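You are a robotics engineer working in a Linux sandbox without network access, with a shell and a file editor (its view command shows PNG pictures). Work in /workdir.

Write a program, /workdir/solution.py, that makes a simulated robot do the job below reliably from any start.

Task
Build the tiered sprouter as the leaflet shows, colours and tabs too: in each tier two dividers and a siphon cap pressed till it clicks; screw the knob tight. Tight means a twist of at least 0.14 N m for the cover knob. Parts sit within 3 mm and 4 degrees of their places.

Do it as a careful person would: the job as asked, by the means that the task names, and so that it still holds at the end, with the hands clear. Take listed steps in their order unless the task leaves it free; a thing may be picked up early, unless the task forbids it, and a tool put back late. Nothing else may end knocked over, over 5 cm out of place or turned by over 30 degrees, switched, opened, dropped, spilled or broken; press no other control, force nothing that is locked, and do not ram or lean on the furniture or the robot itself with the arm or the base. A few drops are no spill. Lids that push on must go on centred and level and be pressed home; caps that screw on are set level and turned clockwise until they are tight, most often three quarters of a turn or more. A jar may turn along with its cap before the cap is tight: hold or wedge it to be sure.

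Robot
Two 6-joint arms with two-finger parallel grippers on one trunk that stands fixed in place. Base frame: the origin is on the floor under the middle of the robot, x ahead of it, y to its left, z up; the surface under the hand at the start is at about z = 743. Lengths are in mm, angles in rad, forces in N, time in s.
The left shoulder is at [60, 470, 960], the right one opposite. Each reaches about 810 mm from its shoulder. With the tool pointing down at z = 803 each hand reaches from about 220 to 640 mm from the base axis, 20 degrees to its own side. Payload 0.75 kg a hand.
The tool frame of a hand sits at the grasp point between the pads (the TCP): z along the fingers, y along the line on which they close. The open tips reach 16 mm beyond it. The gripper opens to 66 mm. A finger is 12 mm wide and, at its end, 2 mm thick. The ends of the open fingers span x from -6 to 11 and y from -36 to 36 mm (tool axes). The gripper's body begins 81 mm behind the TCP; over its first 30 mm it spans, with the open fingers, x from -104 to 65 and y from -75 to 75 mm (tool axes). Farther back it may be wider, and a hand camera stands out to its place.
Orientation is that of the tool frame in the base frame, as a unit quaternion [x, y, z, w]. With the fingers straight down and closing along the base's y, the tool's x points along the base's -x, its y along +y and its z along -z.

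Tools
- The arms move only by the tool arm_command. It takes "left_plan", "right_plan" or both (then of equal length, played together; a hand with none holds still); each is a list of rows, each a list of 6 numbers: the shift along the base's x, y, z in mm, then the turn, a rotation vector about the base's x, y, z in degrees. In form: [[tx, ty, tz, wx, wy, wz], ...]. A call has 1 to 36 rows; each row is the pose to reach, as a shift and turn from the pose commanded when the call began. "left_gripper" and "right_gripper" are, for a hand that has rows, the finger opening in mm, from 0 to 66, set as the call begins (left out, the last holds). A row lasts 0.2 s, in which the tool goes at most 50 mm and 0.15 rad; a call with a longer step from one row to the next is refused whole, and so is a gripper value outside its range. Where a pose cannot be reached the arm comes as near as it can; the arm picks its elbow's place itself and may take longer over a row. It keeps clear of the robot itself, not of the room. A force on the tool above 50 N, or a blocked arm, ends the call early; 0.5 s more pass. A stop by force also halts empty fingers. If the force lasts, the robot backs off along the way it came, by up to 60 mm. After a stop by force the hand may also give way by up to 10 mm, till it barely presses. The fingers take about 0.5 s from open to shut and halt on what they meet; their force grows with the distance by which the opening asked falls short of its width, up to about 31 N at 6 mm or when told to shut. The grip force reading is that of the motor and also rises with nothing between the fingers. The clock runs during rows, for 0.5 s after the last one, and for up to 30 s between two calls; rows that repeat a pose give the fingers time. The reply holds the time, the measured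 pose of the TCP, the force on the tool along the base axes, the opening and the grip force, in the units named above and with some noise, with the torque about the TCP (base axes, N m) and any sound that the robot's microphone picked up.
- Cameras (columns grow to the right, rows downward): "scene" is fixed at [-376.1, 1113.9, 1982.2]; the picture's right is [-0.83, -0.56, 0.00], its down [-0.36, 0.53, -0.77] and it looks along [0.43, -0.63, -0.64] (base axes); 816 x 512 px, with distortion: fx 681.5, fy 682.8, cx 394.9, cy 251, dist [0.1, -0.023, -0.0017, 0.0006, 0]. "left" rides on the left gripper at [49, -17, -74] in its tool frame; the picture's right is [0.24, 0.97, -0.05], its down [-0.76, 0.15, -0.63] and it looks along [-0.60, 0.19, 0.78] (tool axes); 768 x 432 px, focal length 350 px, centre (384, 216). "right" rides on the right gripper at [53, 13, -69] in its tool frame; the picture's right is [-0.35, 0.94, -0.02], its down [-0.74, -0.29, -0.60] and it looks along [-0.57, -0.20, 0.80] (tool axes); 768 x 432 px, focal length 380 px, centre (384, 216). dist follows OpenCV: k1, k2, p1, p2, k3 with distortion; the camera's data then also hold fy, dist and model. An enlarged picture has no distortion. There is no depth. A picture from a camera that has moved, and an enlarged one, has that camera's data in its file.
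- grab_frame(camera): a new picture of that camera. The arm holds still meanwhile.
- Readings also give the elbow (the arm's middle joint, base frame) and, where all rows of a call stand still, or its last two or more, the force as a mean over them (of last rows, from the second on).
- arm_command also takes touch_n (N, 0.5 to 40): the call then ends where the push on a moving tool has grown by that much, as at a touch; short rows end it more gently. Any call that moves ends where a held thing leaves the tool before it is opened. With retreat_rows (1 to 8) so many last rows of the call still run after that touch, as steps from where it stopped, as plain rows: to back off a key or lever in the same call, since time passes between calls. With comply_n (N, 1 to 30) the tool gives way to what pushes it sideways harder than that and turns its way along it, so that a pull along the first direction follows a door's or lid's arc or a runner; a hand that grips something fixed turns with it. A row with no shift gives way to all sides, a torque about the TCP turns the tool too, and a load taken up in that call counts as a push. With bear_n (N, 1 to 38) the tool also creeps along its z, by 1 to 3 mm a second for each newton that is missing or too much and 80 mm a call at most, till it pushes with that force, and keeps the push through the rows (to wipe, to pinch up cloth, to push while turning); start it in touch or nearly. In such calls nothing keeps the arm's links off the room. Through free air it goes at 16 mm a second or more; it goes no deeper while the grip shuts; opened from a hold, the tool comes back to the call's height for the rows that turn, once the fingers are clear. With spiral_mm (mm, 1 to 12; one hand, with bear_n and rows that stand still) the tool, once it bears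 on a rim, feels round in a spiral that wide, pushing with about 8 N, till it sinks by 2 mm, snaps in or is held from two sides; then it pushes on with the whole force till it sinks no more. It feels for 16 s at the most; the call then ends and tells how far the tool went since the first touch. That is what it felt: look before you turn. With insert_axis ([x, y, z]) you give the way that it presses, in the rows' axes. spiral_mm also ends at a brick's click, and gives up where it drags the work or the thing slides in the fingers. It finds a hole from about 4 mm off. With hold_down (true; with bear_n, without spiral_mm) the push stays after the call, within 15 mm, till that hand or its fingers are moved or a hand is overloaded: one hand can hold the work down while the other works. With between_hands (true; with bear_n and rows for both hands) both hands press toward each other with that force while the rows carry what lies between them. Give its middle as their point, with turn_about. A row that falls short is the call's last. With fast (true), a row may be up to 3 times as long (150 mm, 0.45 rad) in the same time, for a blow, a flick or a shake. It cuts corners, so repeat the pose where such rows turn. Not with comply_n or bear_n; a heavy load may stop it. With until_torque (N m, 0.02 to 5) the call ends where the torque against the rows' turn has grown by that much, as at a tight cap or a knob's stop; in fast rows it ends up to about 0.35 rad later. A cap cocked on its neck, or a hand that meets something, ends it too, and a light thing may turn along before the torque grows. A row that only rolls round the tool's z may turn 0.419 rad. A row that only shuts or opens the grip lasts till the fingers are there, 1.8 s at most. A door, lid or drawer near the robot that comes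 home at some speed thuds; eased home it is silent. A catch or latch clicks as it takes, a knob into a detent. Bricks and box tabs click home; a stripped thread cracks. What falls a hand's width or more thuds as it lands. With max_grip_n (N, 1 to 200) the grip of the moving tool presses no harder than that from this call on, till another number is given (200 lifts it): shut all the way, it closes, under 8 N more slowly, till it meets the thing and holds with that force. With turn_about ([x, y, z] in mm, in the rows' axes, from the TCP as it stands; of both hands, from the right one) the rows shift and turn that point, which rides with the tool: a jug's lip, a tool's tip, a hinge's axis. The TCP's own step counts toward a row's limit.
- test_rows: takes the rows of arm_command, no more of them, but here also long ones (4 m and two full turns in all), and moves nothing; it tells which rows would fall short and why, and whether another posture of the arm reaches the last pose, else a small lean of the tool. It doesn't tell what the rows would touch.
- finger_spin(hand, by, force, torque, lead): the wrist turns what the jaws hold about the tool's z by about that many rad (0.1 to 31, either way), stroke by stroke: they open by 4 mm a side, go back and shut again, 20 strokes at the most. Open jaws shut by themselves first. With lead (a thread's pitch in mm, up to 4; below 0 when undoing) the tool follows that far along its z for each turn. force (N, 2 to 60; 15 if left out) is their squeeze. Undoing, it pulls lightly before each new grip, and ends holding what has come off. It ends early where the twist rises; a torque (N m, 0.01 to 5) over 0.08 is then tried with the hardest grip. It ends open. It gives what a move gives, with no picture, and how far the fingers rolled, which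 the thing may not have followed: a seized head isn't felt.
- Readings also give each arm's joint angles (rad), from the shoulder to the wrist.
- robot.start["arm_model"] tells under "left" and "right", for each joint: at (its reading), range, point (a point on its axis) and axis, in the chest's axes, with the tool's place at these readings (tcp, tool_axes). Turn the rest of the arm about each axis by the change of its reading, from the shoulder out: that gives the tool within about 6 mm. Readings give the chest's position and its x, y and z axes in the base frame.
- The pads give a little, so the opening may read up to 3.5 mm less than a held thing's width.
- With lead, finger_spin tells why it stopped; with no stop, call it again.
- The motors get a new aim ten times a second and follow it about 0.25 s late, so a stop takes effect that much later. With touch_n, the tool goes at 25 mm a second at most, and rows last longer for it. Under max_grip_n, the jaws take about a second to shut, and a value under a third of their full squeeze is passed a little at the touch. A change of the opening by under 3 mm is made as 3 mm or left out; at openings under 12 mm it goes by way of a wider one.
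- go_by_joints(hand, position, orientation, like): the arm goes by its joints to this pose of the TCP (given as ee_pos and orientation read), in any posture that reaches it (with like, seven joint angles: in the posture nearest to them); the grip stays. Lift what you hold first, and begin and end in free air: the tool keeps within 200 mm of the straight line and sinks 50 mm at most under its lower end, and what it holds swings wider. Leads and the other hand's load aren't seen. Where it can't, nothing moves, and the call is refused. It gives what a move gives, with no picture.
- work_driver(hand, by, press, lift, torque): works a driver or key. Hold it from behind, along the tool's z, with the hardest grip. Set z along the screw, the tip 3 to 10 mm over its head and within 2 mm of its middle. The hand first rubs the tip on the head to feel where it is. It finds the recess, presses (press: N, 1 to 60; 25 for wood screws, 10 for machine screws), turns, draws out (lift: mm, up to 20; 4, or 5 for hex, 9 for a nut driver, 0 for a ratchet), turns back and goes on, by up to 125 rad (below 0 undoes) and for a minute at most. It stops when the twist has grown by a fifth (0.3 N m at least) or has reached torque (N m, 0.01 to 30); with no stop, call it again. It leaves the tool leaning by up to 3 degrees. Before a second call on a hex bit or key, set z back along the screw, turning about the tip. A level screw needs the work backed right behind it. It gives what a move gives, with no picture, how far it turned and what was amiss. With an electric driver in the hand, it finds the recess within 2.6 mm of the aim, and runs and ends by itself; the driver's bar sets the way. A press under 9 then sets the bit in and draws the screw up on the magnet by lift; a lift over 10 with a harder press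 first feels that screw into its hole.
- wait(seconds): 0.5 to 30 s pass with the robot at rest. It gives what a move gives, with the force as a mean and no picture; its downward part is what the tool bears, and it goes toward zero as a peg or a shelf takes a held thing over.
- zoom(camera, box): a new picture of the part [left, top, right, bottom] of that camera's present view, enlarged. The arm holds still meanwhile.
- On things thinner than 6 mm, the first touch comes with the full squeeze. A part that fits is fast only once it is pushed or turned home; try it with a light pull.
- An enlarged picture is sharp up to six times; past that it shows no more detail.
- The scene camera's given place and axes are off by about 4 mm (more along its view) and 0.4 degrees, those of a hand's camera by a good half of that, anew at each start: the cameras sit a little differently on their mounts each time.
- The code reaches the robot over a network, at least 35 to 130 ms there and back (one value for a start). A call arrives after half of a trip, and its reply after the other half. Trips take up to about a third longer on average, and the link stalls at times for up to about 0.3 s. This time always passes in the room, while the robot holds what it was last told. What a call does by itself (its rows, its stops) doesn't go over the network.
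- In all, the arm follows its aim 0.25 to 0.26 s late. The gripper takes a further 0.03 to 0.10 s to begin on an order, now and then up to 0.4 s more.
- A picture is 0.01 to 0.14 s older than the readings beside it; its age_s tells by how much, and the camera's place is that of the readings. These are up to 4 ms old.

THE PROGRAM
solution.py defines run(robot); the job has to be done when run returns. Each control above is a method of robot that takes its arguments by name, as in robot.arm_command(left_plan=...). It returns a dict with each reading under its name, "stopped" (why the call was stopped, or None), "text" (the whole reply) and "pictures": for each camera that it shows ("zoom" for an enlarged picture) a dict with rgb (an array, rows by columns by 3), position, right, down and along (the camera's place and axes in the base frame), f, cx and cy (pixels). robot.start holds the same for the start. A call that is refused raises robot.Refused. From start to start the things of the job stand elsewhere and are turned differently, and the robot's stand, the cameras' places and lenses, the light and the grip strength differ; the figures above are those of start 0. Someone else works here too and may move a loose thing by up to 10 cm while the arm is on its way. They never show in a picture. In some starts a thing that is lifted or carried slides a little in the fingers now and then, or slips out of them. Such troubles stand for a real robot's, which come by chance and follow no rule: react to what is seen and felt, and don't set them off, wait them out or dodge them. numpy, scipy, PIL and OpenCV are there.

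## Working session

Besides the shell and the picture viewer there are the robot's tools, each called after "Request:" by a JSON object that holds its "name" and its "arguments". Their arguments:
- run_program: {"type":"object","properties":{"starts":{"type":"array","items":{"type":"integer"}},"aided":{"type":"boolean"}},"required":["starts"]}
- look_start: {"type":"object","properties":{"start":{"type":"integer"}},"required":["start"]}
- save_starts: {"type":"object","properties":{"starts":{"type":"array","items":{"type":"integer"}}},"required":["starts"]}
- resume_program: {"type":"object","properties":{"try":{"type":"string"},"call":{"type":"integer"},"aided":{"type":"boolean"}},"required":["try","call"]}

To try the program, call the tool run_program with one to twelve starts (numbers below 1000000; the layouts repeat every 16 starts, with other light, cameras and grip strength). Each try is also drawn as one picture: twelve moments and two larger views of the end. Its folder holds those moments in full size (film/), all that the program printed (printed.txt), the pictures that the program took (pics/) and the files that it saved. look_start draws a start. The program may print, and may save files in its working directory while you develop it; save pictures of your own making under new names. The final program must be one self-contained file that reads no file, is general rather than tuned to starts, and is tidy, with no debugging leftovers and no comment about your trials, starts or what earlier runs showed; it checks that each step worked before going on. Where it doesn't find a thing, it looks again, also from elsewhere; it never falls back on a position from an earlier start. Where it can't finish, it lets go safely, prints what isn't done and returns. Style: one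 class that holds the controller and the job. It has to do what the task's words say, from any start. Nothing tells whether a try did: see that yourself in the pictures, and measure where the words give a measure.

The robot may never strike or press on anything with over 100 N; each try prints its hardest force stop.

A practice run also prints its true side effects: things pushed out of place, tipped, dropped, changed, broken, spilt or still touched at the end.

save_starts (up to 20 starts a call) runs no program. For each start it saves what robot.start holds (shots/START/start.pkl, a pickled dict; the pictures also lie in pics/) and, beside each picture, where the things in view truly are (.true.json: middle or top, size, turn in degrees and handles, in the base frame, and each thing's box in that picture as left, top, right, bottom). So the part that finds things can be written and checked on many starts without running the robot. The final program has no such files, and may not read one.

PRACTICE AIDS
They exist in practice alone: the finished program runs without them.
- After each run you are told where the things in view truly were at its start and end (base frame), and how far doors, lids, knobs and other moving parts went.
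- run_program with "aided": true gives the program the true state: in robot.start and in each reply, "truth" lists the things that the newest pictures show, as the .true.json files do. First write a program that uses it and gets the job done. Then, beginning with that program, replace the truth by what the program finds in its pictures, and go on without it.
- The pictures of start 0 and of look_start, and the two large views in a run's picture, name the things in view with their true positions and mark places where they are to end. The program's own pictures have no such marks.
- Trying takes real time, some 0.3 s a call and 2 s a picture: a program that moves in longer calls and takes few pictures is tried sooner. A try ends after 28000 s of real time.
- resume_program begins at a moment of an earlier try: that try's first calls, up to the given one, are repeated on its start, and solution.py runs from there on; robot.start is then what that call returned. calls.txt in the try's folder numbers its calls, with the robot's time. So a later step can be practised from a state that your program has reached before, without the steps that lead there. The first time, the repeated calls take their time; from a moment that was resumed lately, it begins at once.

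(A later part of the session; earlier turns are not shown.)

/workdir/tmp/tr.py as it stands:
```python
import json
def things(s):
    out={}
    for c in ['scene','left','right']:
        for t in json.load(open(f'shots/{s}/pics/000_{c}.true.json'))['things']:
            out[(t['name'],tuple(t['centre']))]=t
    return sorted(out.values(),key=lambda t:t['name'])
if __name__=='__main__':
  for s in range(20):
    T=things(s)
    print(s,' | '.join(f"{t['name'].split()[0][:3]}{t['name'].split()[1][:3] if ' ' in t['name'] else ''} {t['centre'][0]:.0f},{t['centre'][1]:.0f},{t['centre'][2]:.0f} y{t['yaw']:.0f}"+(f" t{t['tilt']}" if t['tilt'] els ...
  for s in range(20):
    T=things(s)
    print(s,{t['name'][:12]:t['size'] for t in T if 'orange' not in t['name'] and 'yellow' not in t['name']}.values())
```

View /workdir/runs/002_start2/pics/001_zoom.png

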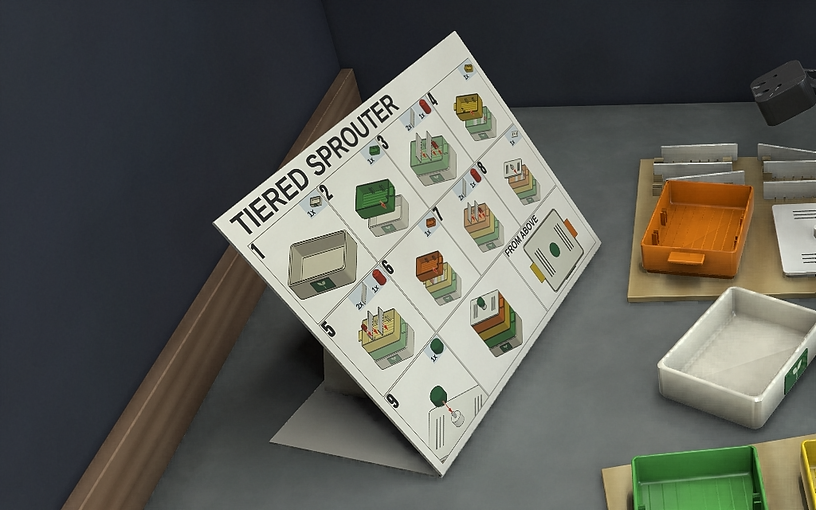

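View /workdir/runs/002_start2/pics/002_zoom.png

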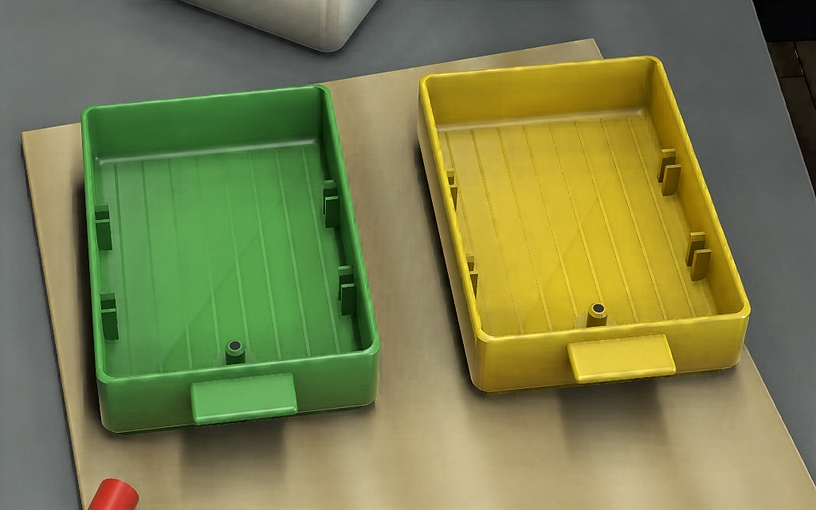

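View /workdir/runs/002_start2/pics/003_zoom.png

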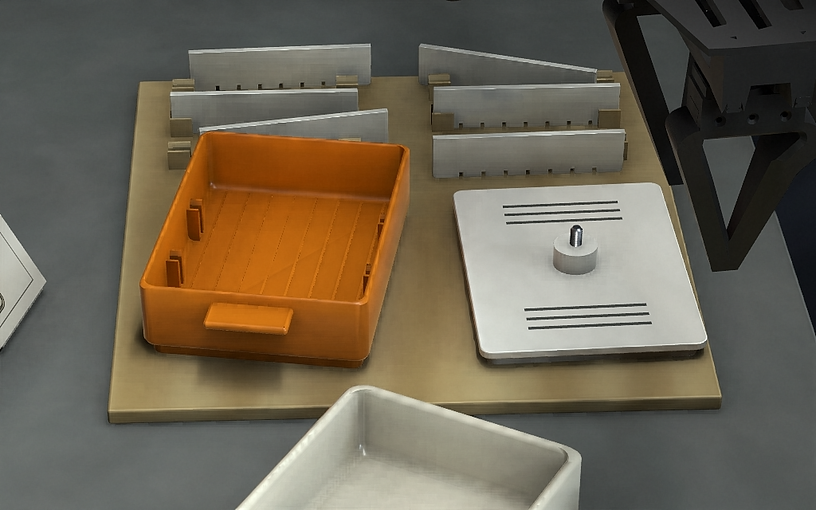

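View /workdir/runs/002_start2/pics/004_zoom.png

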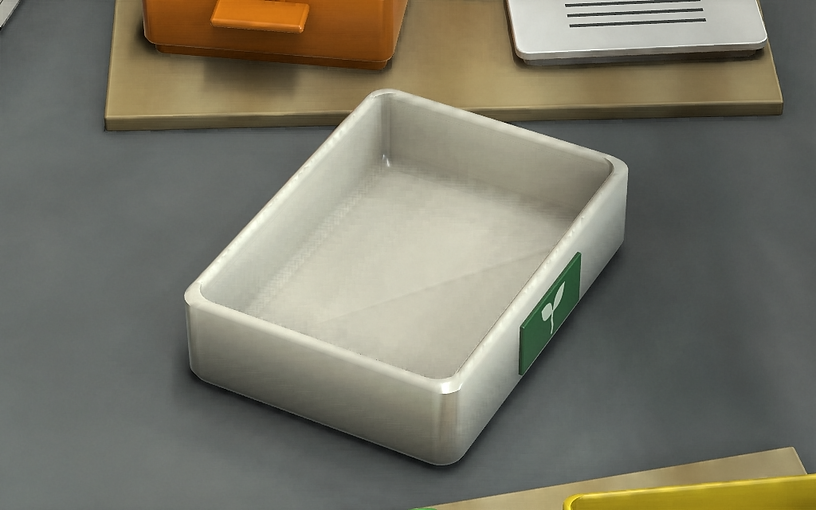

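View /workdir/runs/002_start2/pics/005_zoom.png

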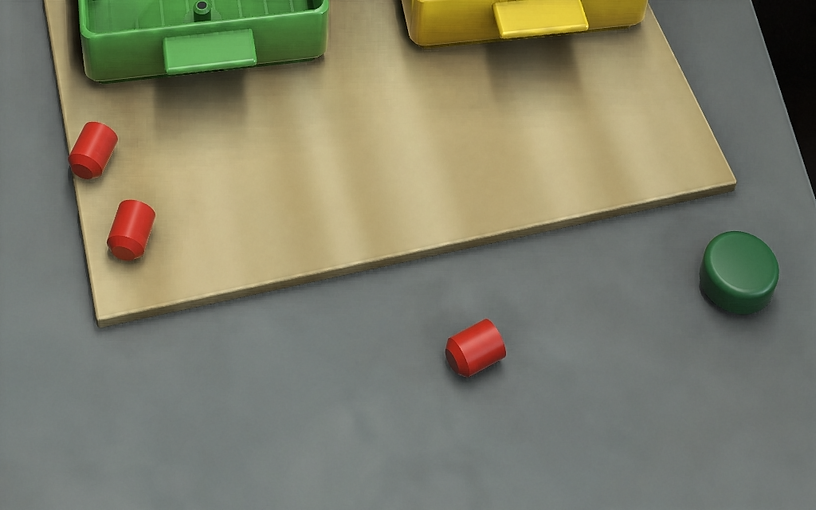

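View /workdir/runs/002_start2/film.png

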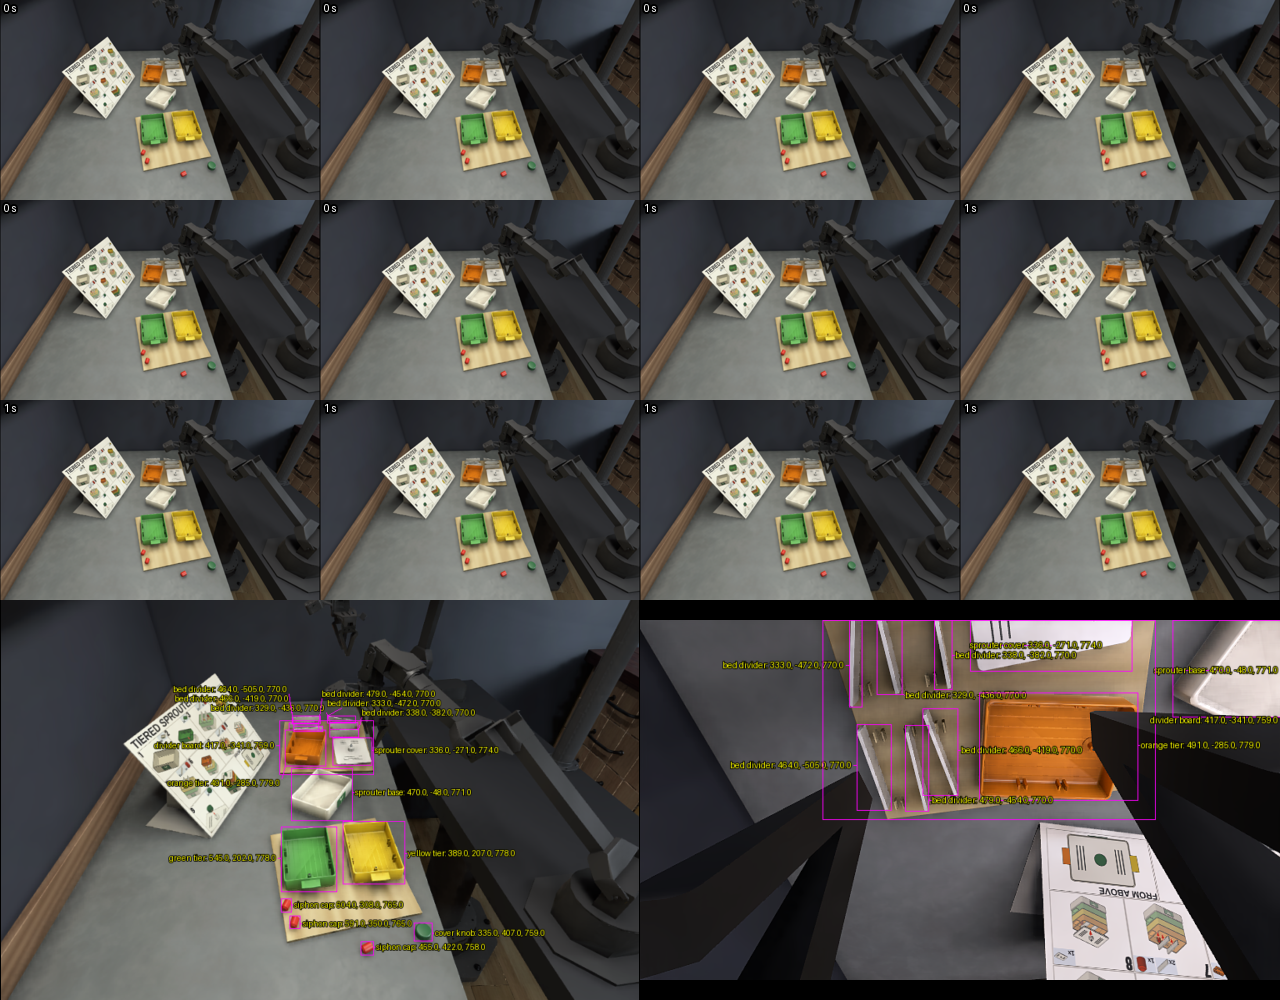

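```bash
cd /workdir && cat > solution.py <<'E'
import numpy as np, time
def run(robot):
    for y in (75,150,225):
        for x in (100,220):
            r=robot.zoom(camera='scene',box=[x,y,x+130,y+82])
E
```

```text
(no output)
```

Request:
{"name": "run_program", "arguments": {"starts": [8]}}

```text
start 8: the program ran to its end; ended at 1 s after 6 calls; force stops 0; side effects: none; picture: runs/003_start8/film.png
truly, at the start (base frame, mm): sprouter base middle [509.0, 31.0, 763.0], turned 21.0 degrees; green tier middle [526.0, 322.0, 770.0], turned 98.0 degrees; bed divider middle [373.0, -322.0, 762.0], turned 94.0 degrees; bed divider middle [376.0, -358.0, 762.0], turned 109.0 degrees; yellow tier middle [516.0, -154.0, 771.0], turned 97.0 degrees; bed divider middle [366.0, -392.0, 762.0], turned 99.0 degrees; bed divider middle [495.0, -319.0, 762.0], turned -74.0 degrees; orange tier middle [362.0, -185.0, 771.0], turned 92.0 degrees; bed divider middle [510.0, -356.0, 762.0], turned 116.0 degrees; bed divider middle [513.0, -380.0, 762.0], turned 121.0 degrees; sprouter cover middle [393.0, 288.0, 765.0], turned 99.0 degrees; siphon cap middle [606.0, 294.0, 758.0], turned -28.0 degrees; siphon cap middle [616.0, 489.0, 750.0], turned -48.0 degrees; siphon cap middle [313.0, 307.0, 758.0], turned 77.0 degrees; cover knob middle [314.0, 396.0, 759.0], turned 161.0 degrees; divider board middle [442.0, -249.0, 751.0], turned -86.0 degrees
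truly, at the end (base frame, mm): sprouter base middle [509.0, 31.0, 763.0], turned 21.0 degrees; green tier middle [526.0, 322.0, 770.0], turned 98.0 degrees; bed divider middle [373.0, -322.0, 762.0], turned 94.0 degrees; bed divider middle [376.0, -358.0, 762.0], turned 109.0 degrees; yellow tier middle [516.0, -154.0, 771.0], turned 97.0 degrees; bed divider middle [366.0, -392.0, 762.0], turned 99.0 degrees; bed divider middle [495.0, -319.0, 762.0], turned -74.0 degrees; orange tier middle [362.0, -185.0, 771.0], turned 92.0 degrees; bed divider middle [510.0, -356.0, 762.0], turned 116.0 degrees; bed divider middle [513.0, -380.0, 762.0], turned 121.0 degrees; sprouter cover middle [393.0, 288.0, 765.0], turned 99.0 degrees; siphon cap middle [606.0, 294.0, 758.0], turned -28.0 degrees; siphon cap middle [616.0, 489.0, 750.0], turned -48.0 degrees; siphon cap middle [313.0, 307.0, 758.0], turned 77.0 degrees; cover knob middle [314.0, 396.0, 759.0], turned 161.0 degrees; divider board middle [442.0, -249.0, 751.0], turned -86.0 degrees
```

```bash
cd /workdir && cat > tmp/util.py <<'E'
import json, cv2, numpy as np
class Cam:
    def __init__(s,path):
        d=json.load(open(path+'.json')); s.d=d
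        s.im=cv2.imread(path+'.png')
        s.R=np.array([d['right'],d['down'],d['along']]).T
        u,_,vt=np.linalg.svd(s.R); s.R=u@vt
        s.p=np.array(d['position']); s.f=d['f']; s.K=np.array([[d['f'],0,d['cx']],[0,d.get('fy',d['f']),d['cy']],[0,0,1]])
        s.dist=np.array(d.get('dist',[0]*5),float)
    def proj(s,P):
        P=np.atleast_2d(P).astype(float); Q=(P-s.p)@s.R
        return cv2.projectPoints(Q,np.zeros(3),np.zeros(3),s.K,s.dist)[0][:,0]
    def ray(s,uv):
        q=cv2.undistortPoints(np.array(uv,float).reshape(-1,1,2),s.K,s.dist)[:,0]
        return np.c_[q,np.ones(len(q))]@s.R.T
    def onz(s,uv,z):
        r=s.ray(uv); return s.p+r*((z-s.p[2])/r[:,2])[:,None]
E
cat > tmp/leaf.py <<'E'
import sys; sys.path.insert(0,'tmp')
from util import *
c=Cam('runs/003_start8/pics/000_scene')
cor=[(105,219),(275,82),(343,186),(214,306)]
r=c.ray(cor)
W,H=1600,1200
out=np.zeros((H,W,3),np.uint8)
for i in range(1,7):
    z=Cam(f'runs/003_start8/pics/00{i}_zoom')
    uv=z.proj(c.p+r*1000)
    Hh=cv2.getPerspectiveTransform(uv.astype('f4'),np.array([(0,0),(W,0),(W,H),(0,H)],'f4'))
    w=cv2.warpPerspective(z.im,Hh,(W,H),flags=cv2.INTER_CUBIC); m=cv2.warpPerspective(np.ones(z.im.shape[:2],'f4'),Hh,(W,H))>0.999
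    out[m]=w[m]
cv2.imwrite('tmp/leaf.png',out)
E
python3 tmp/leaf.py
```

```text
(no output)
```

View /workdir/tmp/leaf.png

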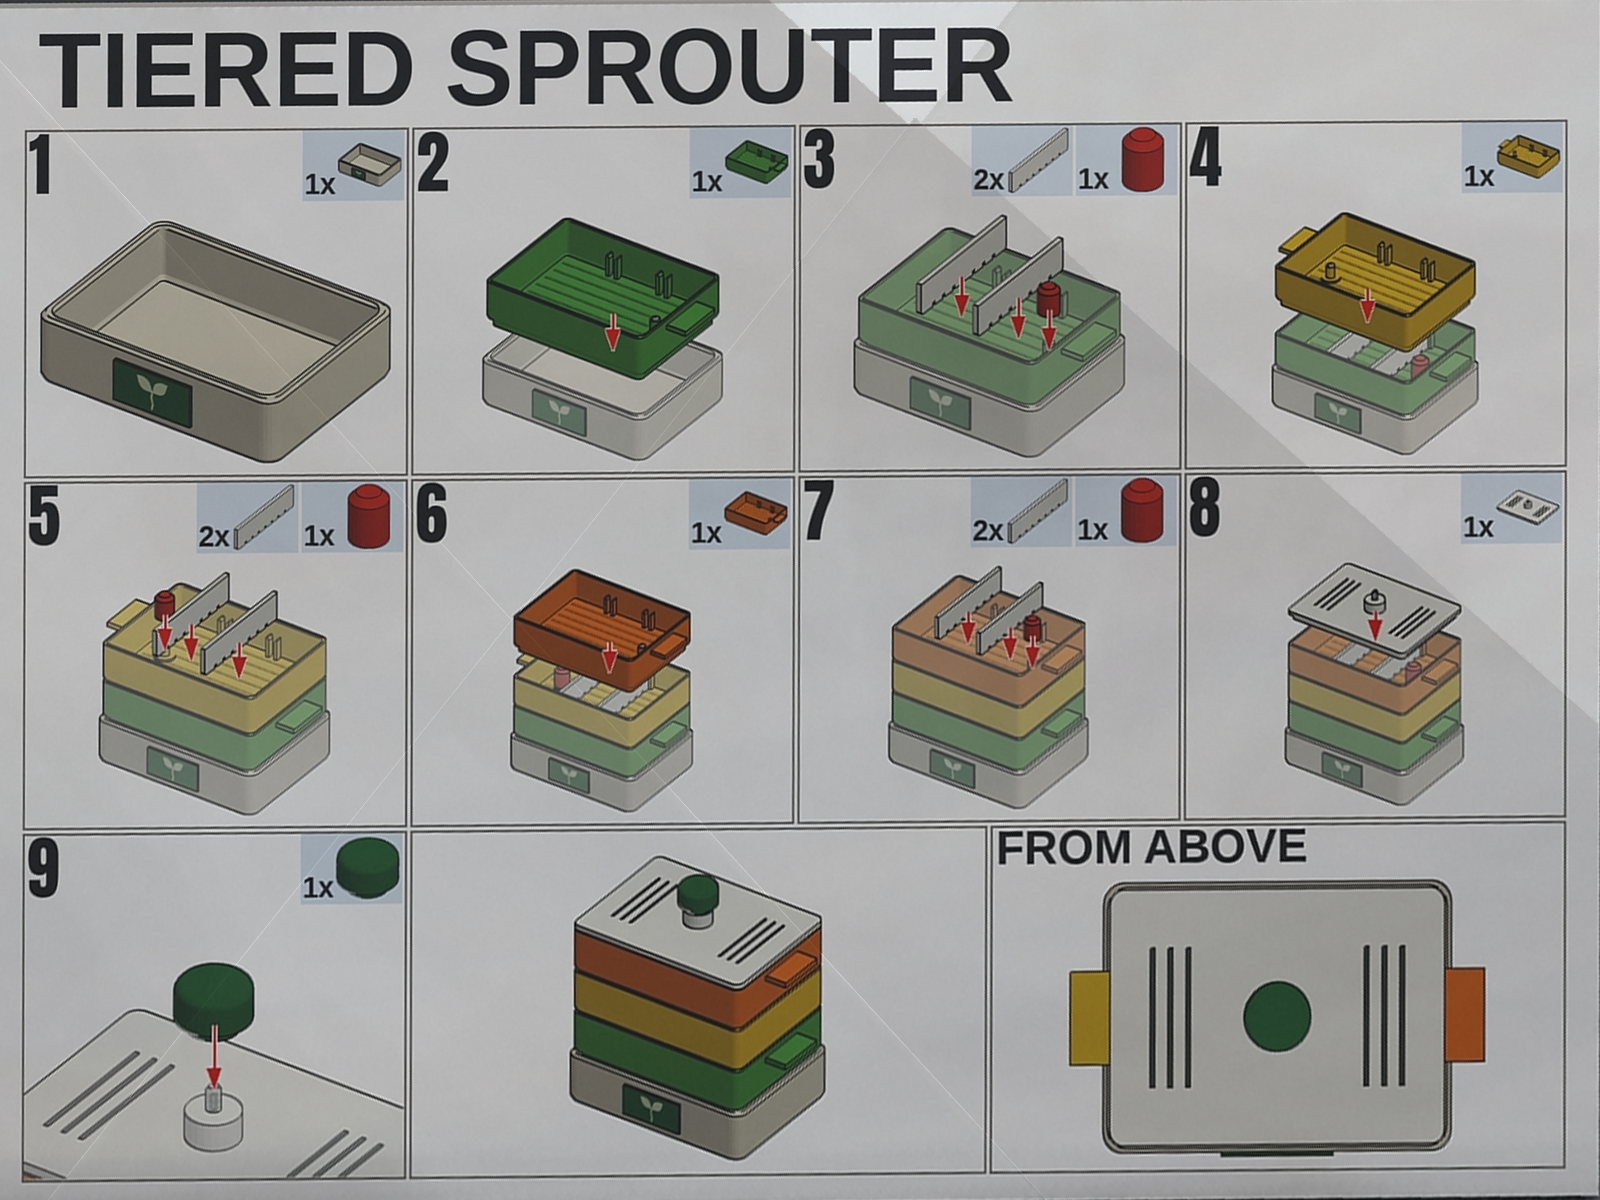

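Request:
{"name": "save_starts", "arguments": {"starts": [20,21,22,23,24,25,26,27,28,29,30,31,35,51,36,1003]}}

```text
shots/20: start.pkl, pics/000_scene.true.json, pics/000_right.true.json, pics/000_left.true.json
shots/21: start.pkl, pics/000_scene.true.json, pics/000_right.true.json, pics/000_left.true.json
shots/22: start.pkl, pics/000_scene.true.json, pics/000_right.true.json, pics/000_left.true.json
shots/23: start.pkl, pics/000_scene.true.json, pics/000_right.true.json, pics/000_left.true.json
shots/24: start.pkl, pics/000_scene.true.json, pics/000_right.true.json, pics/000_left.true.json
shots/25: start.pkl, pics/000_scene.true.json, pics/000_right.true.json, pics/000_left.true.json
shots/26: start.pkl, pics/000_scene.true.json, pics/000_right.true.json, pics/000_left.true.json
shots/27: start.pkl, pics/000_scene.true.json, pics/000_right.true.json, pics/000_left.true.json
shots/28: start.pkl, pics/000_scene.true.json, pics/000_right.true.json, pics/000_left.true.json
shots/29: start.pkl, pics/000_scene.true.json, pics/000_right.true.json, pics/000_left.true.json
shots/30: start.pkl, pics/000_scene.true.json, pics/000_right.true.json, pics/000_left.true.json
shots/31: start.pkl, pics/000_scene.true.json, pics/000_right.true.json, pics/000_left.true.json
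shots/35: start.pkl, pics/000_scene.true.json, pics/000_right.true.json, pics/000_left.true.json
shots/51: start.pkl, pics/000_scene.true.json, pics/000_right.true.json, pics/000_left.true.json
shots/36: start.pkl, pics/000_scene.true.json, pics/000_right.true.json, pics/000_left.true.json
shots/1003: start.pkl, pics/000_scene.true.json, pics/000_right.true.json, pics/000_left.true.json
```

```bash
cd /workdir && cat > tmp/cams.py <<'E'
import pickle,numpy as np,os,sys
sys.path.insert(0,'tmp')
from tr import things
from scipy.spatial.transform import Rotation as Rot
np.set_printoptions(precision=2,suppress=True,linewidth=200)
for s in sorted(map(int,os.listdir('shots'))):
    d=pickle.load(open(f'shots/{s}/start.pkl','rb'))
    o=f'{s:3d}'
    for h in ['left','right']:
        R=Rot.from_quat(d[h+'_orientation']).as_matrix(); p=d['pictures'][h]
        o+=f" | {np.round(R.T@(p['position']-d[h+'_ee_pos'])).astype(int)} al{R.T@p['along']} f{p['f']:.0f}"+(' D' if 'dist' in p else '')+('' if p['rgb'].shape==(432,768,3) else str(p['rgb'].shape))
    p=d['pictures']['scene']
    T=things(s)
    print(o,p['position'].astype(int),int(p['f']),len(T),[(t['name'],t['tilt']) for t in T if (t['tilt']>2 and t['name']!='siphon cap') or (t['name']=='siphon cap' and abs(t['tilt']-90)>3)])
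E
python3 tmp/cams.py; python3 -c "
import cv2,numpy as np
ims=[]
for s in [1,3,5,6,9,13]:
    ims.append(np.hstack([cv2.imread(f'shots/{s}/pics/000_{c}.png') for c in ['left','right']]))
cv2.imwrite('tmp/a.png',cv2.resize(np.vstack(ims),None,fx=.75,fy=.75,interpolation=cv2.INTER_AREA))
"
```

```text
  0 | [ 49 -17 -76] al[-0.6   0.19  0.78] f350 | [ 53  12 -69] al[-0.57 -0.2   0.8 ] f380 [-376 1113 1982] 681 16 []
  1 | [ 53 -20 -75] al[-0.64  0.14  0.75] f361 | [ 51  19 -75] al[-0.56 -0.12  0.82] f370 [  81  617 1553] 490 16 []
  2 | [ 52 -16 -70] al[-0.55  0.2   0.81] f395 | [ 44  10 -69] al[-0.52 -0.18  0.84] f407 [ 597  763 1447] 461 16 []
  3 | [ 50 -14 -75] al[-0.63  0.22  0.75] f362 | [ 55  11 -71] al[-0.64 -0.15  0.75] f370 [-235  653 1837] 662 16 [('cover knob', 47)]
  4 | [ 53 -15 -72] al[-0.6   0.14  0.79] f405 | [ 52   8 -72] al[-0.5  -0.16  0.85] f401 [-144  657 1874] 688 16 [('cover knob', 8)]
  5 | [ 50  -7 -71] al[-0.53  0.08  0.85] f355 | [ 54   8 -74] al[-0.56 -0.1   0.82] f404 [  -9  554 1579] 574 16 []
  6 | [ 46 -15 -74] al[-0.57  0.18  0.8 ] f399 | [ 50   6 -74] al[-0.51 -0.13  0.85] f398 [-230  421 1978] 695 16 []
  7 | [ 46 -13 -72] al[-0.63  0.13  0.76] f356 | [ 51  12 -68] al[-0.6  -0.09  0.79] f383 [ -95  741 1847] 661 16 []
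  8 | [ 53 -12 -73] al[-0.57  0.22  0.79] f392 | [ 49   9 -70] al[-0.57 -0.1   0.81] f352 [ 182  263 1858] 492 16 []
  9 | [ 56 -16 -75] al[-0.56  0.13  0.82] f419 | [ 51  16 -72] al[-0.61 -0.22  0.77] f390 [-305  739 1678] 681 16 []
 10 | [ 51 -12 -72] al[-0.51  0.14  0.85] f399 | [ 49  15 -70] al[-0.52 -0.17  0.84] f399 [  42  416 1684] 539 16 []
 11 | [ 54 -14 -73] al[-0.53  0.17  0.83] f396 | [ 47   7 -70] al[-0.58 -0.17  0.8 ] f420 [ -99  730 1905] 681 16 []
 12 | [ 48 -16 -72] al[-0.59  0.17  0.79] f379 | [ 52  10 -72] al[-0.51 -0.15  0.85] f402 [-120  503 1933] 681 16 []
 13 | [ 52  -9 -73] al[-0.63  0.19  0.75] f416 | [ 53   9 -69] al[-0.62 -0.22  0.75] f356 [-148  671 1857] 681 16 []
 14 | [ 53 -20 -74] al[-0.55  0.16  0.82] f358 | [ 45  10 -69] al[-0.55 -0.08  0.83] f394 [ 192 -486 1708] 592 16 []
 15 | [ 50 -10 -72] al[-0.63  0.12  0.76] f407 | [ 47  14 -73] al[-0.58 -0.16  0.8 ] f375 [ -12  719 1905] 621 16 []
 16 | [ 46 -18 -74] al[-0.57  0.22  0.79] f427 | [ 54  10 -73] al[-0.63 -0.12  0.77] f402 [-289  592 1884] 688 16 []
 17 | [ 50 -10 -75] al[-0.59  0.09  0.8 ] f403 | [ 51  12 -72] al[-0.54 -0.12  0.84] f346 [-163  713 1842] 700 16 []
 18 | [ 53 -10 -74] al[-0.55  0.19  0.81] f412 | [ 53  11 -74] al[-0.51 -0.19  0.84] f352 [ 497  901 1853] 589 16 []
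 19 | [ 48  -8 -73] al[-0.62  0.2   0.76] f419 | [ 45   9 -69] al[-0.5  -0.17  0.85] f354 [-1156   842  2172] 674 16 []Traceback (most recent call last):
  File "/workdir/tmp/cams.py", line 14, in <module>
    print(o,p['position'].astype(int),int(p['f']),len(T),[(t['name'],t['tilt']) for t in T if (t['tilt']>2 and t['name']!='siphon cap') or (t['name']=='siphon cap' and abs(t['tilt']-90)>3)])
                                                                                               ~^^^^^^^^
KeyError: 'tilt'
```

View /workdir/tmp/a.png

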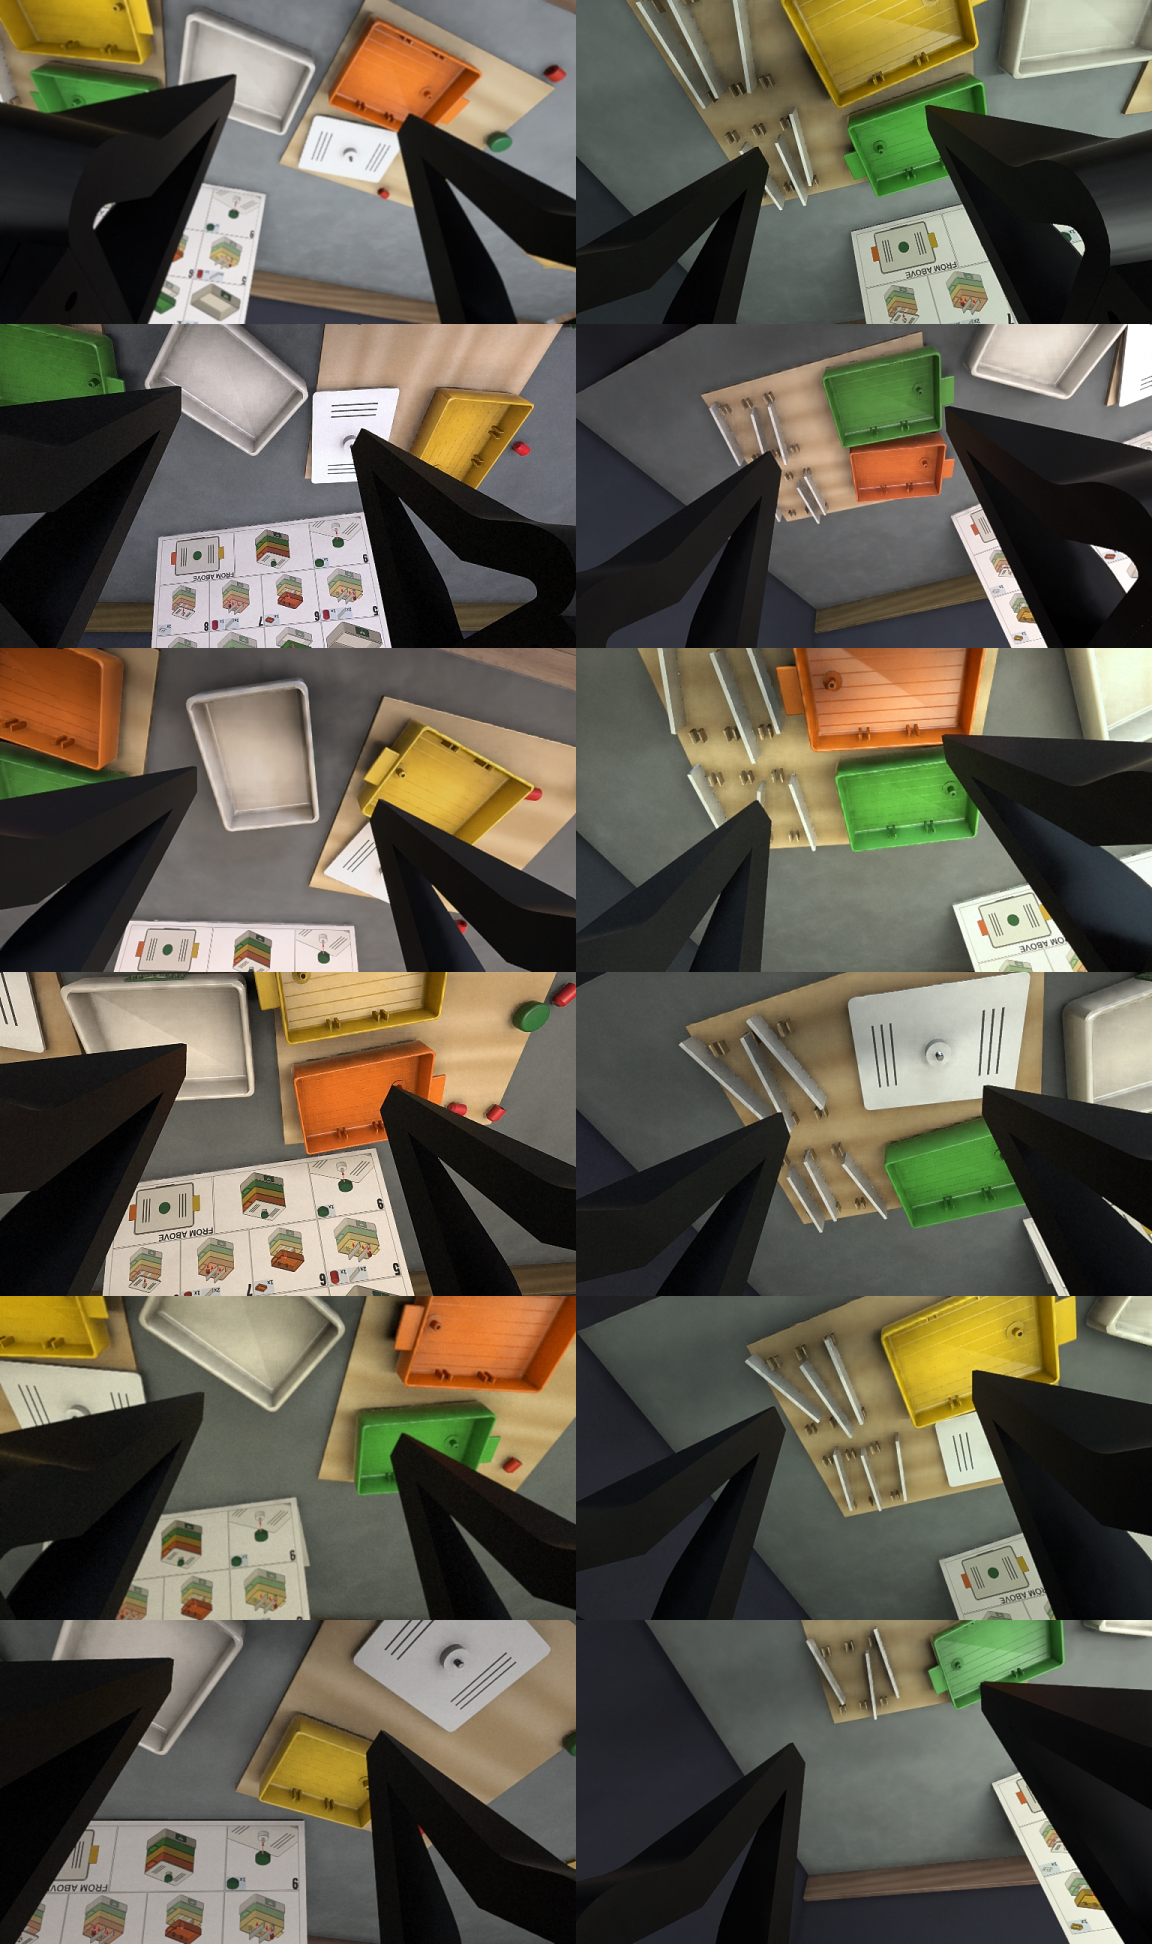

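```bash
cd /workdir && cat > tmp/cams.py <<'E'
import pickle,numpy as np,os,sys
sys.path.insert(0,'tmp')
from tr import things
for s in sorted(map(int,os.listdir('shots'))):
    if s<19: continue
    d=pickle.load(open(f'shots/{s}/start.pkl','rb'))
    p=d['pictures']['scene']
    T=things(s)
    print(s,p['position'].astype(int),int(p['f']),p.get('model'),p.get('dist'),p['rgb'].shape,[(t['name'][:6],[int(v) for v in t.get('centre',[])],t.get('tilt')) for t in T if 'tilt' not in t or t['tilt']>2 or 'knob' in t['name']])
E
python3 tmp/cams.py; python3 -c "
import cv2,numpy as np
ims=[]
for s in [19,20,22,25,27,29,35,51]:
    im=cv2.imread(f'shots/{s}/pics/000_scene.png'); cv2.putText(im,str(s),(10,30),0,1,(0,255,255),2); ims.append(im)
cv2.imwrite(f'tmp/a.png',cv2.resize(np.vstack([np.hstack(ims[i:i+2]) for i in range(0,8,2)]),None,fx=.8,fy=.8,interpolation=cv2.INTER_AREA))
"
```

```text
19 [-1156   842  2172] 674 radial [ 0.1    -0.0224  0.0011  0.0009  0.    ] (512, 816, 3) [('siphon', [563, 383, 744], 90), ('siphon', [414, 444, 744], 89), ('siphon', [318, 141, 752], 90)]
20 [-105  870 1887] 695 radial [ 0.0836 -0.014  -0.0008 -0.0008  0.    ] (512, 816, 3) [('cover ', [419, 379, 751], 8), ('siphon', [553, 273, 756], 90), ('siphon', [347, 399, 748], 90), ('yellow', [658, 840, 742], None)]
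21 [  89  460 1705] 523 radial [ 0.1    -0.0337 -0.0007  0.0007  0.    ] (512, 816, 3) [('cover ', [363, 449, 760], 0), ('siphon', [656, 403, 750], 90), ('siphon', [657, 447, 750], 90), ('siphon', [388, 375, 758], 90)]
22 [-225  399 1991] 691 radial [ 0.1    -0.0329 -0.002   0.0023  0.    ] (512, 816, 3) [('cover ', [330, 362, 759], 0), ('siphon', [464, 350, 757], 90), ('siphon', [459, 415, 757], 90), ('siphon', [301, 397, 749], 90)]
23 [ 130  716 1454] 477 radial [ 0.0551 -0.0074  0.0008  0.0006  0.    ] (512, 816, 3) [('cover ', [400, 420, 753], 0), ('siphon', [718, 301, 751], 90), ('siphon', [611, 362, 760], 90), ('siphon', [447, 307, 760], 90)]
24 [-141  800 1876] 674 radial [ 0.0785 -0.02   -0.0002 -0.0001  0.    ] (512, 816, 3) [('cover ', [314, 396, 759], 0), ('siphon', [606, 294, 758], 90), ('siphon', [616, 489, 750], 90), ('siphon', [313, 307, 758], 90)]
25 [-274  431 1921] 702 radial [ 0.1    -0.037  -0.0003 -0.0003  0.    ] (512, 816, 3) [('cover ', [310, 389, 758], 0), ('siphon', [587, 399, 749], 90), ('siphon', [500, 407, 756], 90)]
26 [  60  422 1689] 510 radial [ 0.0662  0.0004 -0.0013  0.0003  0.    ] (512, 816, 3) [('cover ', [384, 337, 759], 0), ('siphon', [668, 230, 749], 90), ('siphon', [590, 326, 757], 90), ('siphon', [412, 349, 757], 90)]
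27 [ 293  844 1385] 522 radial [ 0.1    -0.041  -0.0004  0.0004  0.    ] (512, 816, 3) [('cover ', [292, 391, 763], 0), ('siphon', [609, 308, 753], 90), ('siphon', [485, 447, 761], 90), ('siphon', [353, 424, 761], 90)]
28 [-111  772 1742] 709 radial [ 0.1    -0.0259  0.0008  0.0005  0.    ] (512, 816, 3) [('cover ', [371, 358, 750], 0), ('siphon', [612, 341, 749], 90), ('siphon', [549, 397, 749], 90), ('siphon', [442, 343, 749], 90)]
29 [-221  745 1738] 681 radial [ 0.0946 -0.0222 -0.0001  0.0011  0.    ] (512, 816, 3) [('cover ', [401, 392, 757], 0), ('siphon', [588, 313, 755], 90), ('siphon', [553, 365, 755], 90), ('siphon', [348, 381, 755], 90)]
30 [-246  673 1929] 664 radial [ 0.0587 -0.0081  0.0003  0.0003  0.    ] (512, 816, 3) [('cover ', [235, 475, 753], 0), ('siphon', [453, 484, 752], 90), ('siphon', [329, 477, 752], 90), ('siphon', [235, 412, 752], 90)]
31 [ 208  761 1406] 508 radial [ 0.0555  0.0161 -0.0014  0.      0.    ] (512, 816, 3) [('cover ', [257, 341, 763], 0), ('siphon', [564, 361, 753], 90), ('siphon', [482, 416, 761], 90), ('siphon', [383, 354, 761], 90)]
35 [-684  961 1744] 681 radial [ 0.0804 -0.0325 -0.001   0.0013  0.    ] (512, 816, 3) [('siphon', [563, 383, 744], 90), ('siphon', [419, 452, 744], 89), ('siphon', [318, 141, 752], 90)]
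36 [ 108   -7 1842] 672 radial [ 0.1    -0.025  -0.0016 -0.0019  0.    ] (512, 816, 3) [('cover ', [417, 379, 751], 8), ('siphon', [553, 273, 756], 90), ('siphon', [582, 337, 756], 90), ('siphon', [347, 399, 748], 90)]
51 [-298  429 1923] 689 radial [ 0.0803 -0.01    0.002   0.0003  0.    ] (512, 816, 3) [('cover ', [242, 388, 749], 28), ('siphon', [563, 383, 744], 90), ('siphon', [442, 474, 744], 90), ('siphon', [318, 141, 752], 90)]
1003 [-113  554 1535] 549 radial [ 0.1    -0.0192  0.0005 -0.0005  0.    ] (512, 816, 3) [('cover ', [292, 391, 763], 0), ('siphon', [609, 308, 753], 90), ('siphon', [485, 447, 761], 90), ('siphon', [353, 424, 761], 90)]
```

View /workdir/tmp/a.png

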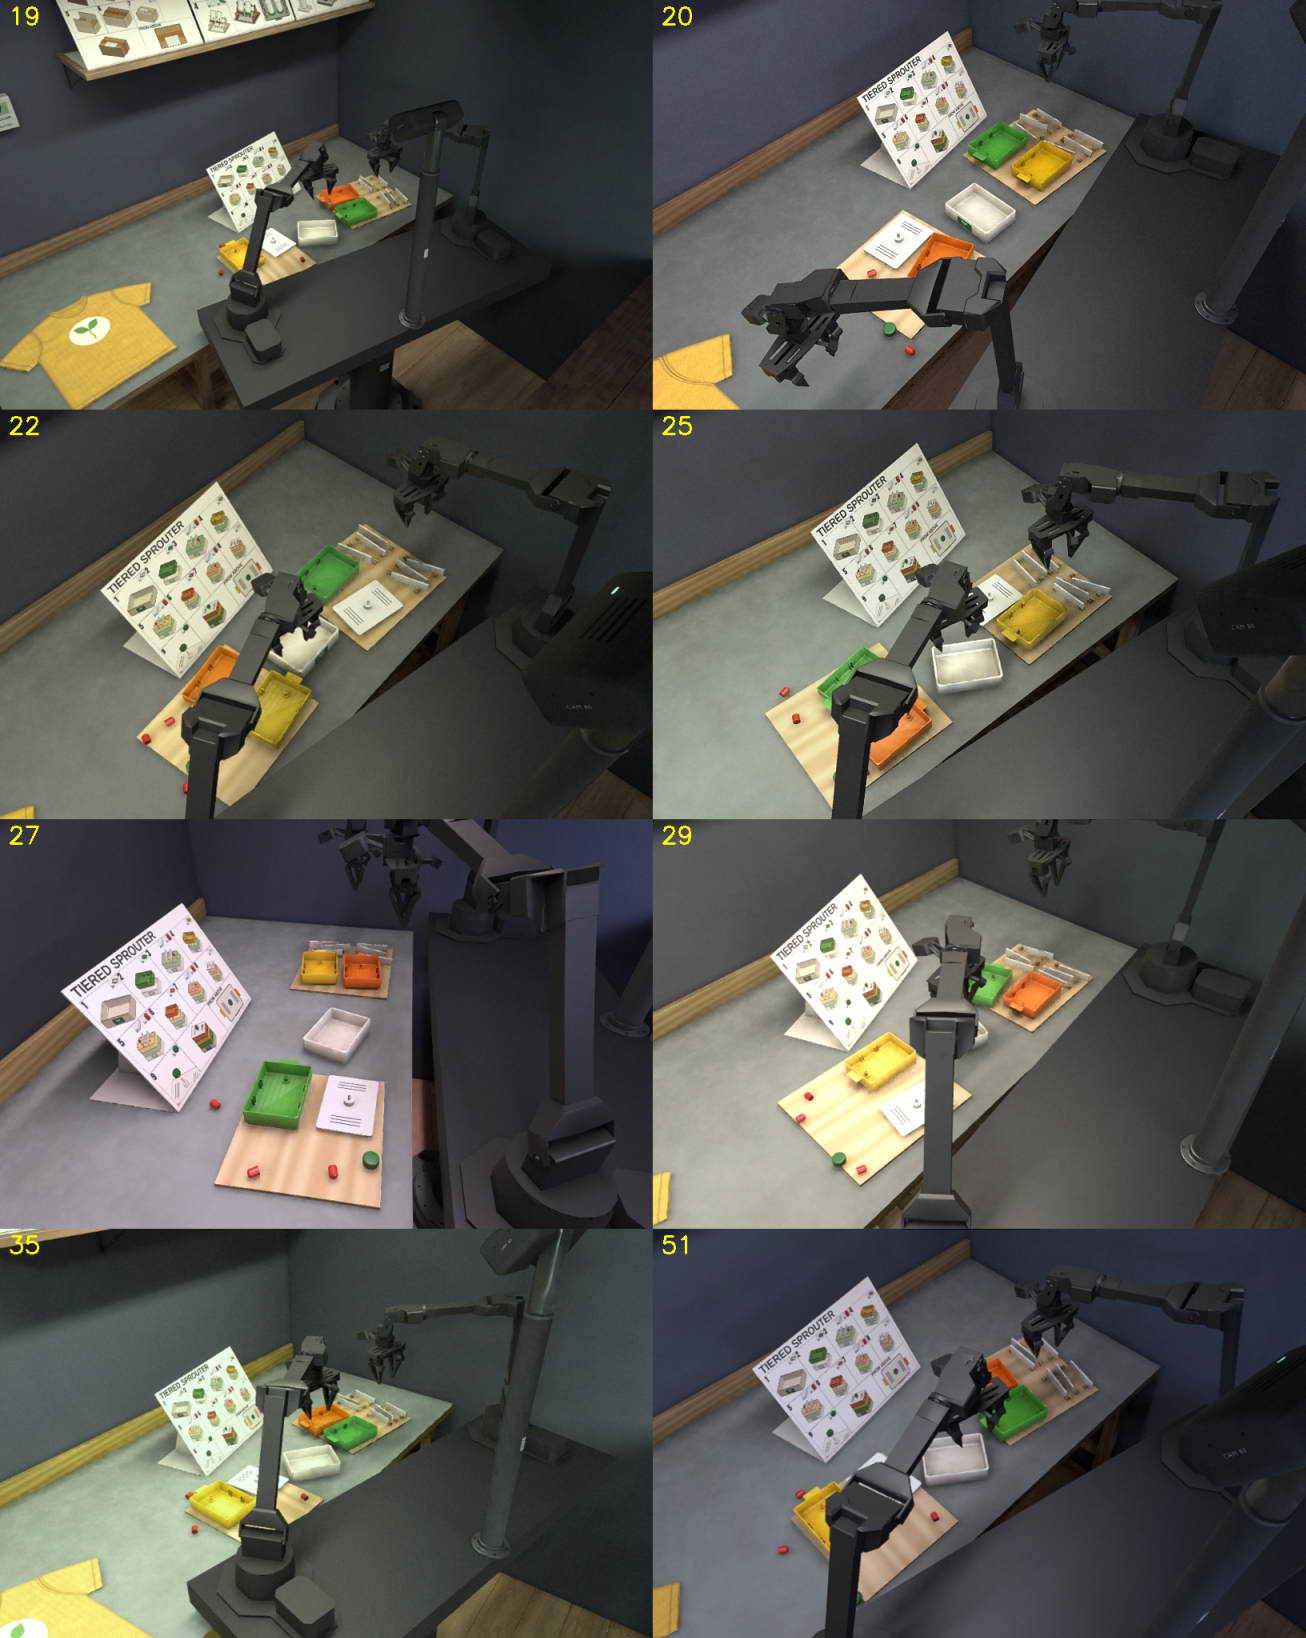

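```bash
cd /workdir && mkdir -p dev && cat > dev/kin.py <<'E'
import numpy as np, pickle, time, os
from scipy.spatial.transform import Rotation as Rot
def rx(a): c,s=np.cos(a),np.sin(a); return np.array([[1,0,0],[0,c,-s],[0,s,c]])
def ry(a): c,s=np.cos(a),np.sin(a); return np.array([[c,0,s],[0,1,0],[-s,0,c]])
def rz(a): c,s=np.cos(a),np.sin(a); return np.array([[c,-s,0],[s,c,0],[0,0,1]])
def rv(v): return Rot.from_rotvec(v).as_matrix()
def lg(R): return Rot.from_matrix(R).as_rotvec()
def T(R=None,p=None):
    M=np.eye(4)
    if R is not None: M[:3,:3]=R
    if p is not None: M[:3,3]=p
    return M
SH={'left':np.array([60,470,960.]),'right':np.array([60,-470,960.])}
L1=np.hypot(300,59.55); A1=np.arctan2(59.55,300); L2=300.; L3=200.
E=ry(np.pi/2)
DOWN=np.diag([-1.,1,-1])
def fk(h,q):
    B=rz(q[0]); el=SH[h]+B@ry(q[1]+A1)@[0,0,L1]
    F=B@ry(q[1]+q[2]-np.pi/2); w=el+F[:,0]*L2
    R=F@rx(q[3])@ry(q[4])@rx(q[5])@E
    return T(R,w+R[:,2]*L3)
def ik(h,M):
    w=M[:3,3]-M[:3,2]*L3-SH[h]; a=np.arctan2(w[1],w[0]); r=np.hypot(w[0],w[1]); d=np.hypot(r,w[2])
    d=min(d,L1+L2-1e-6)
    up=np.arctan2(r,w[2])-np.arccos((L1*L1+d*d-L2*L2)/(2*L1*d))
    bend=np.pi-np.arccos((L1*L1+L2*L2-d*d)/(2*L1*L2))
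    q1=up-A1; q2=bend+A1
    W=(rz(a)@ry(q1+q2-np.pi/2)).T@M[:3,:3]@E.T
    return np.array([a,q1,q2,np.arctan2(W[1,0],-W[2,0]),np.arccos(np.clip(W[0,0],-1,1)),np.arctan2(W[0,1],W[0,2])])
def qread(r,h):
    q=np.array(r[h+'_joint angles'])[[0,1,3,4,5,6]]
    return q*([-1,1,1,-1,1,-1] if h=='left' else 1)
def pread(r,h): return T(Rot.from_quat(r[h+'_orientation']).as_matrix(),r[h+'_ee_pos'])
class Dev:
    def __init__(s,robot):
        s.robot=robot; s.r=robot.start; s.cmd={h:pread(s.r,h) for h in SH}; s.log=[]
    def rows(s,h,M,step=30,ang=0.12,hold=1):
        d=M[:3,3]-s.cmd[h][:3,3]; w=lg(M[:3,:3]@s.cmd[h][:3,:3].T)
        n=int(max(1,np.ceil(np.linalg.norm(d)/step),np.ceil(np.linalg.norm(w)/ang)))
        return [[float(v) for v in np.r_[d,np.degrees(w)]*min(1,i/n)] for i in range(1,n+1+hold)]
    def go(s,h,M,step=30,ang=0.12,hold=1,grip=None,tag='',**kw):
        kw[h+'_plan']=s.rows(h,M,step,ang,hold)
        if grip is not None: kw[h+'_gripper']=grip
        s.r=s.robot.arm_command(**kw); s.cmd[h]=M.copy()
        s.log.append(dict(h=h,cmd=M.copy(),r=s.r,tag=tag))
        if s.r['stopped']: print('STOP',s.r['stopped'])
        return s.r
    def rel(s,h,d,w=(0,0,0),**kw):
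        M=s.cmd[h].copy(); M[:3,3]+=d; M[:3,:3]=rv(np.radians(w))@M[:3,:3]
        return s.go(h,M,**kw)
    def jgo(s,h,M,tag=''):
        s.r=s.robot.go_by_joints(hand=h,position=M[:3,3].tolist(),orientation=Rot.from_matrix(M[:3,:3]).as_quat().tolist()); s.cmd[h]=M.copy()
        s.log.append(dict(h=h,cmd=M.copy(),r=s.r,tag=tag)); return s.r
    def pic(s,c,box=None,tag=''):
        r=s.robot.grab_frame(camera=c) if box is None else s.robot.zoom(camera=c,box=[int(v) for v in box])
        s.log.append(dict(pic=c,r=s.r,truth=r.get('truth'),tag=tag)); return list(r['pictures'].values())[0]
    def save(s): pickle.dump(s.log,open('log.pkl','wb'))
E
cat dev/kin.py > solution.py; cat >> solution.py <<'E'
def run(robot):
    print(os.getcwd())
    D=Dev(robot); h='right'; rng=np.random.default_rng(0); t=time.time()
    D.rel(h,[0,0,0],tag='zero')
    P=T(DOWN,[400,-100,900])
    D.jgo(h,P,tag='jgo'); print(D.r['text'])
    D.rel(h,[0,0,0],tag='zero')
    for ax in range(3):
        for sg in (1,-1):
            for i in range(10):
                D.rel(h,np.eye(3)[ax]*sg*1.0,hold=0,tag=f'step{ax}{sg}')
    for i in range(40):
        M=T(rz(rng.uniform(-1.2,1.2))@rv(rng.normal(0,.2,3))@DOWN,[rng.uniform(320,450),rng.uniform(-450,-150),rng.uniform(880,1000)])
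        D.go(h,M,hold=i%3,tag='rand')
        if i%5==0: D.rel(h,[0,0,0],hold=5,tag='zero')
    print(time.time()-t, D.r['clock'])
    D.save()
E
```

```text
(no output)
```

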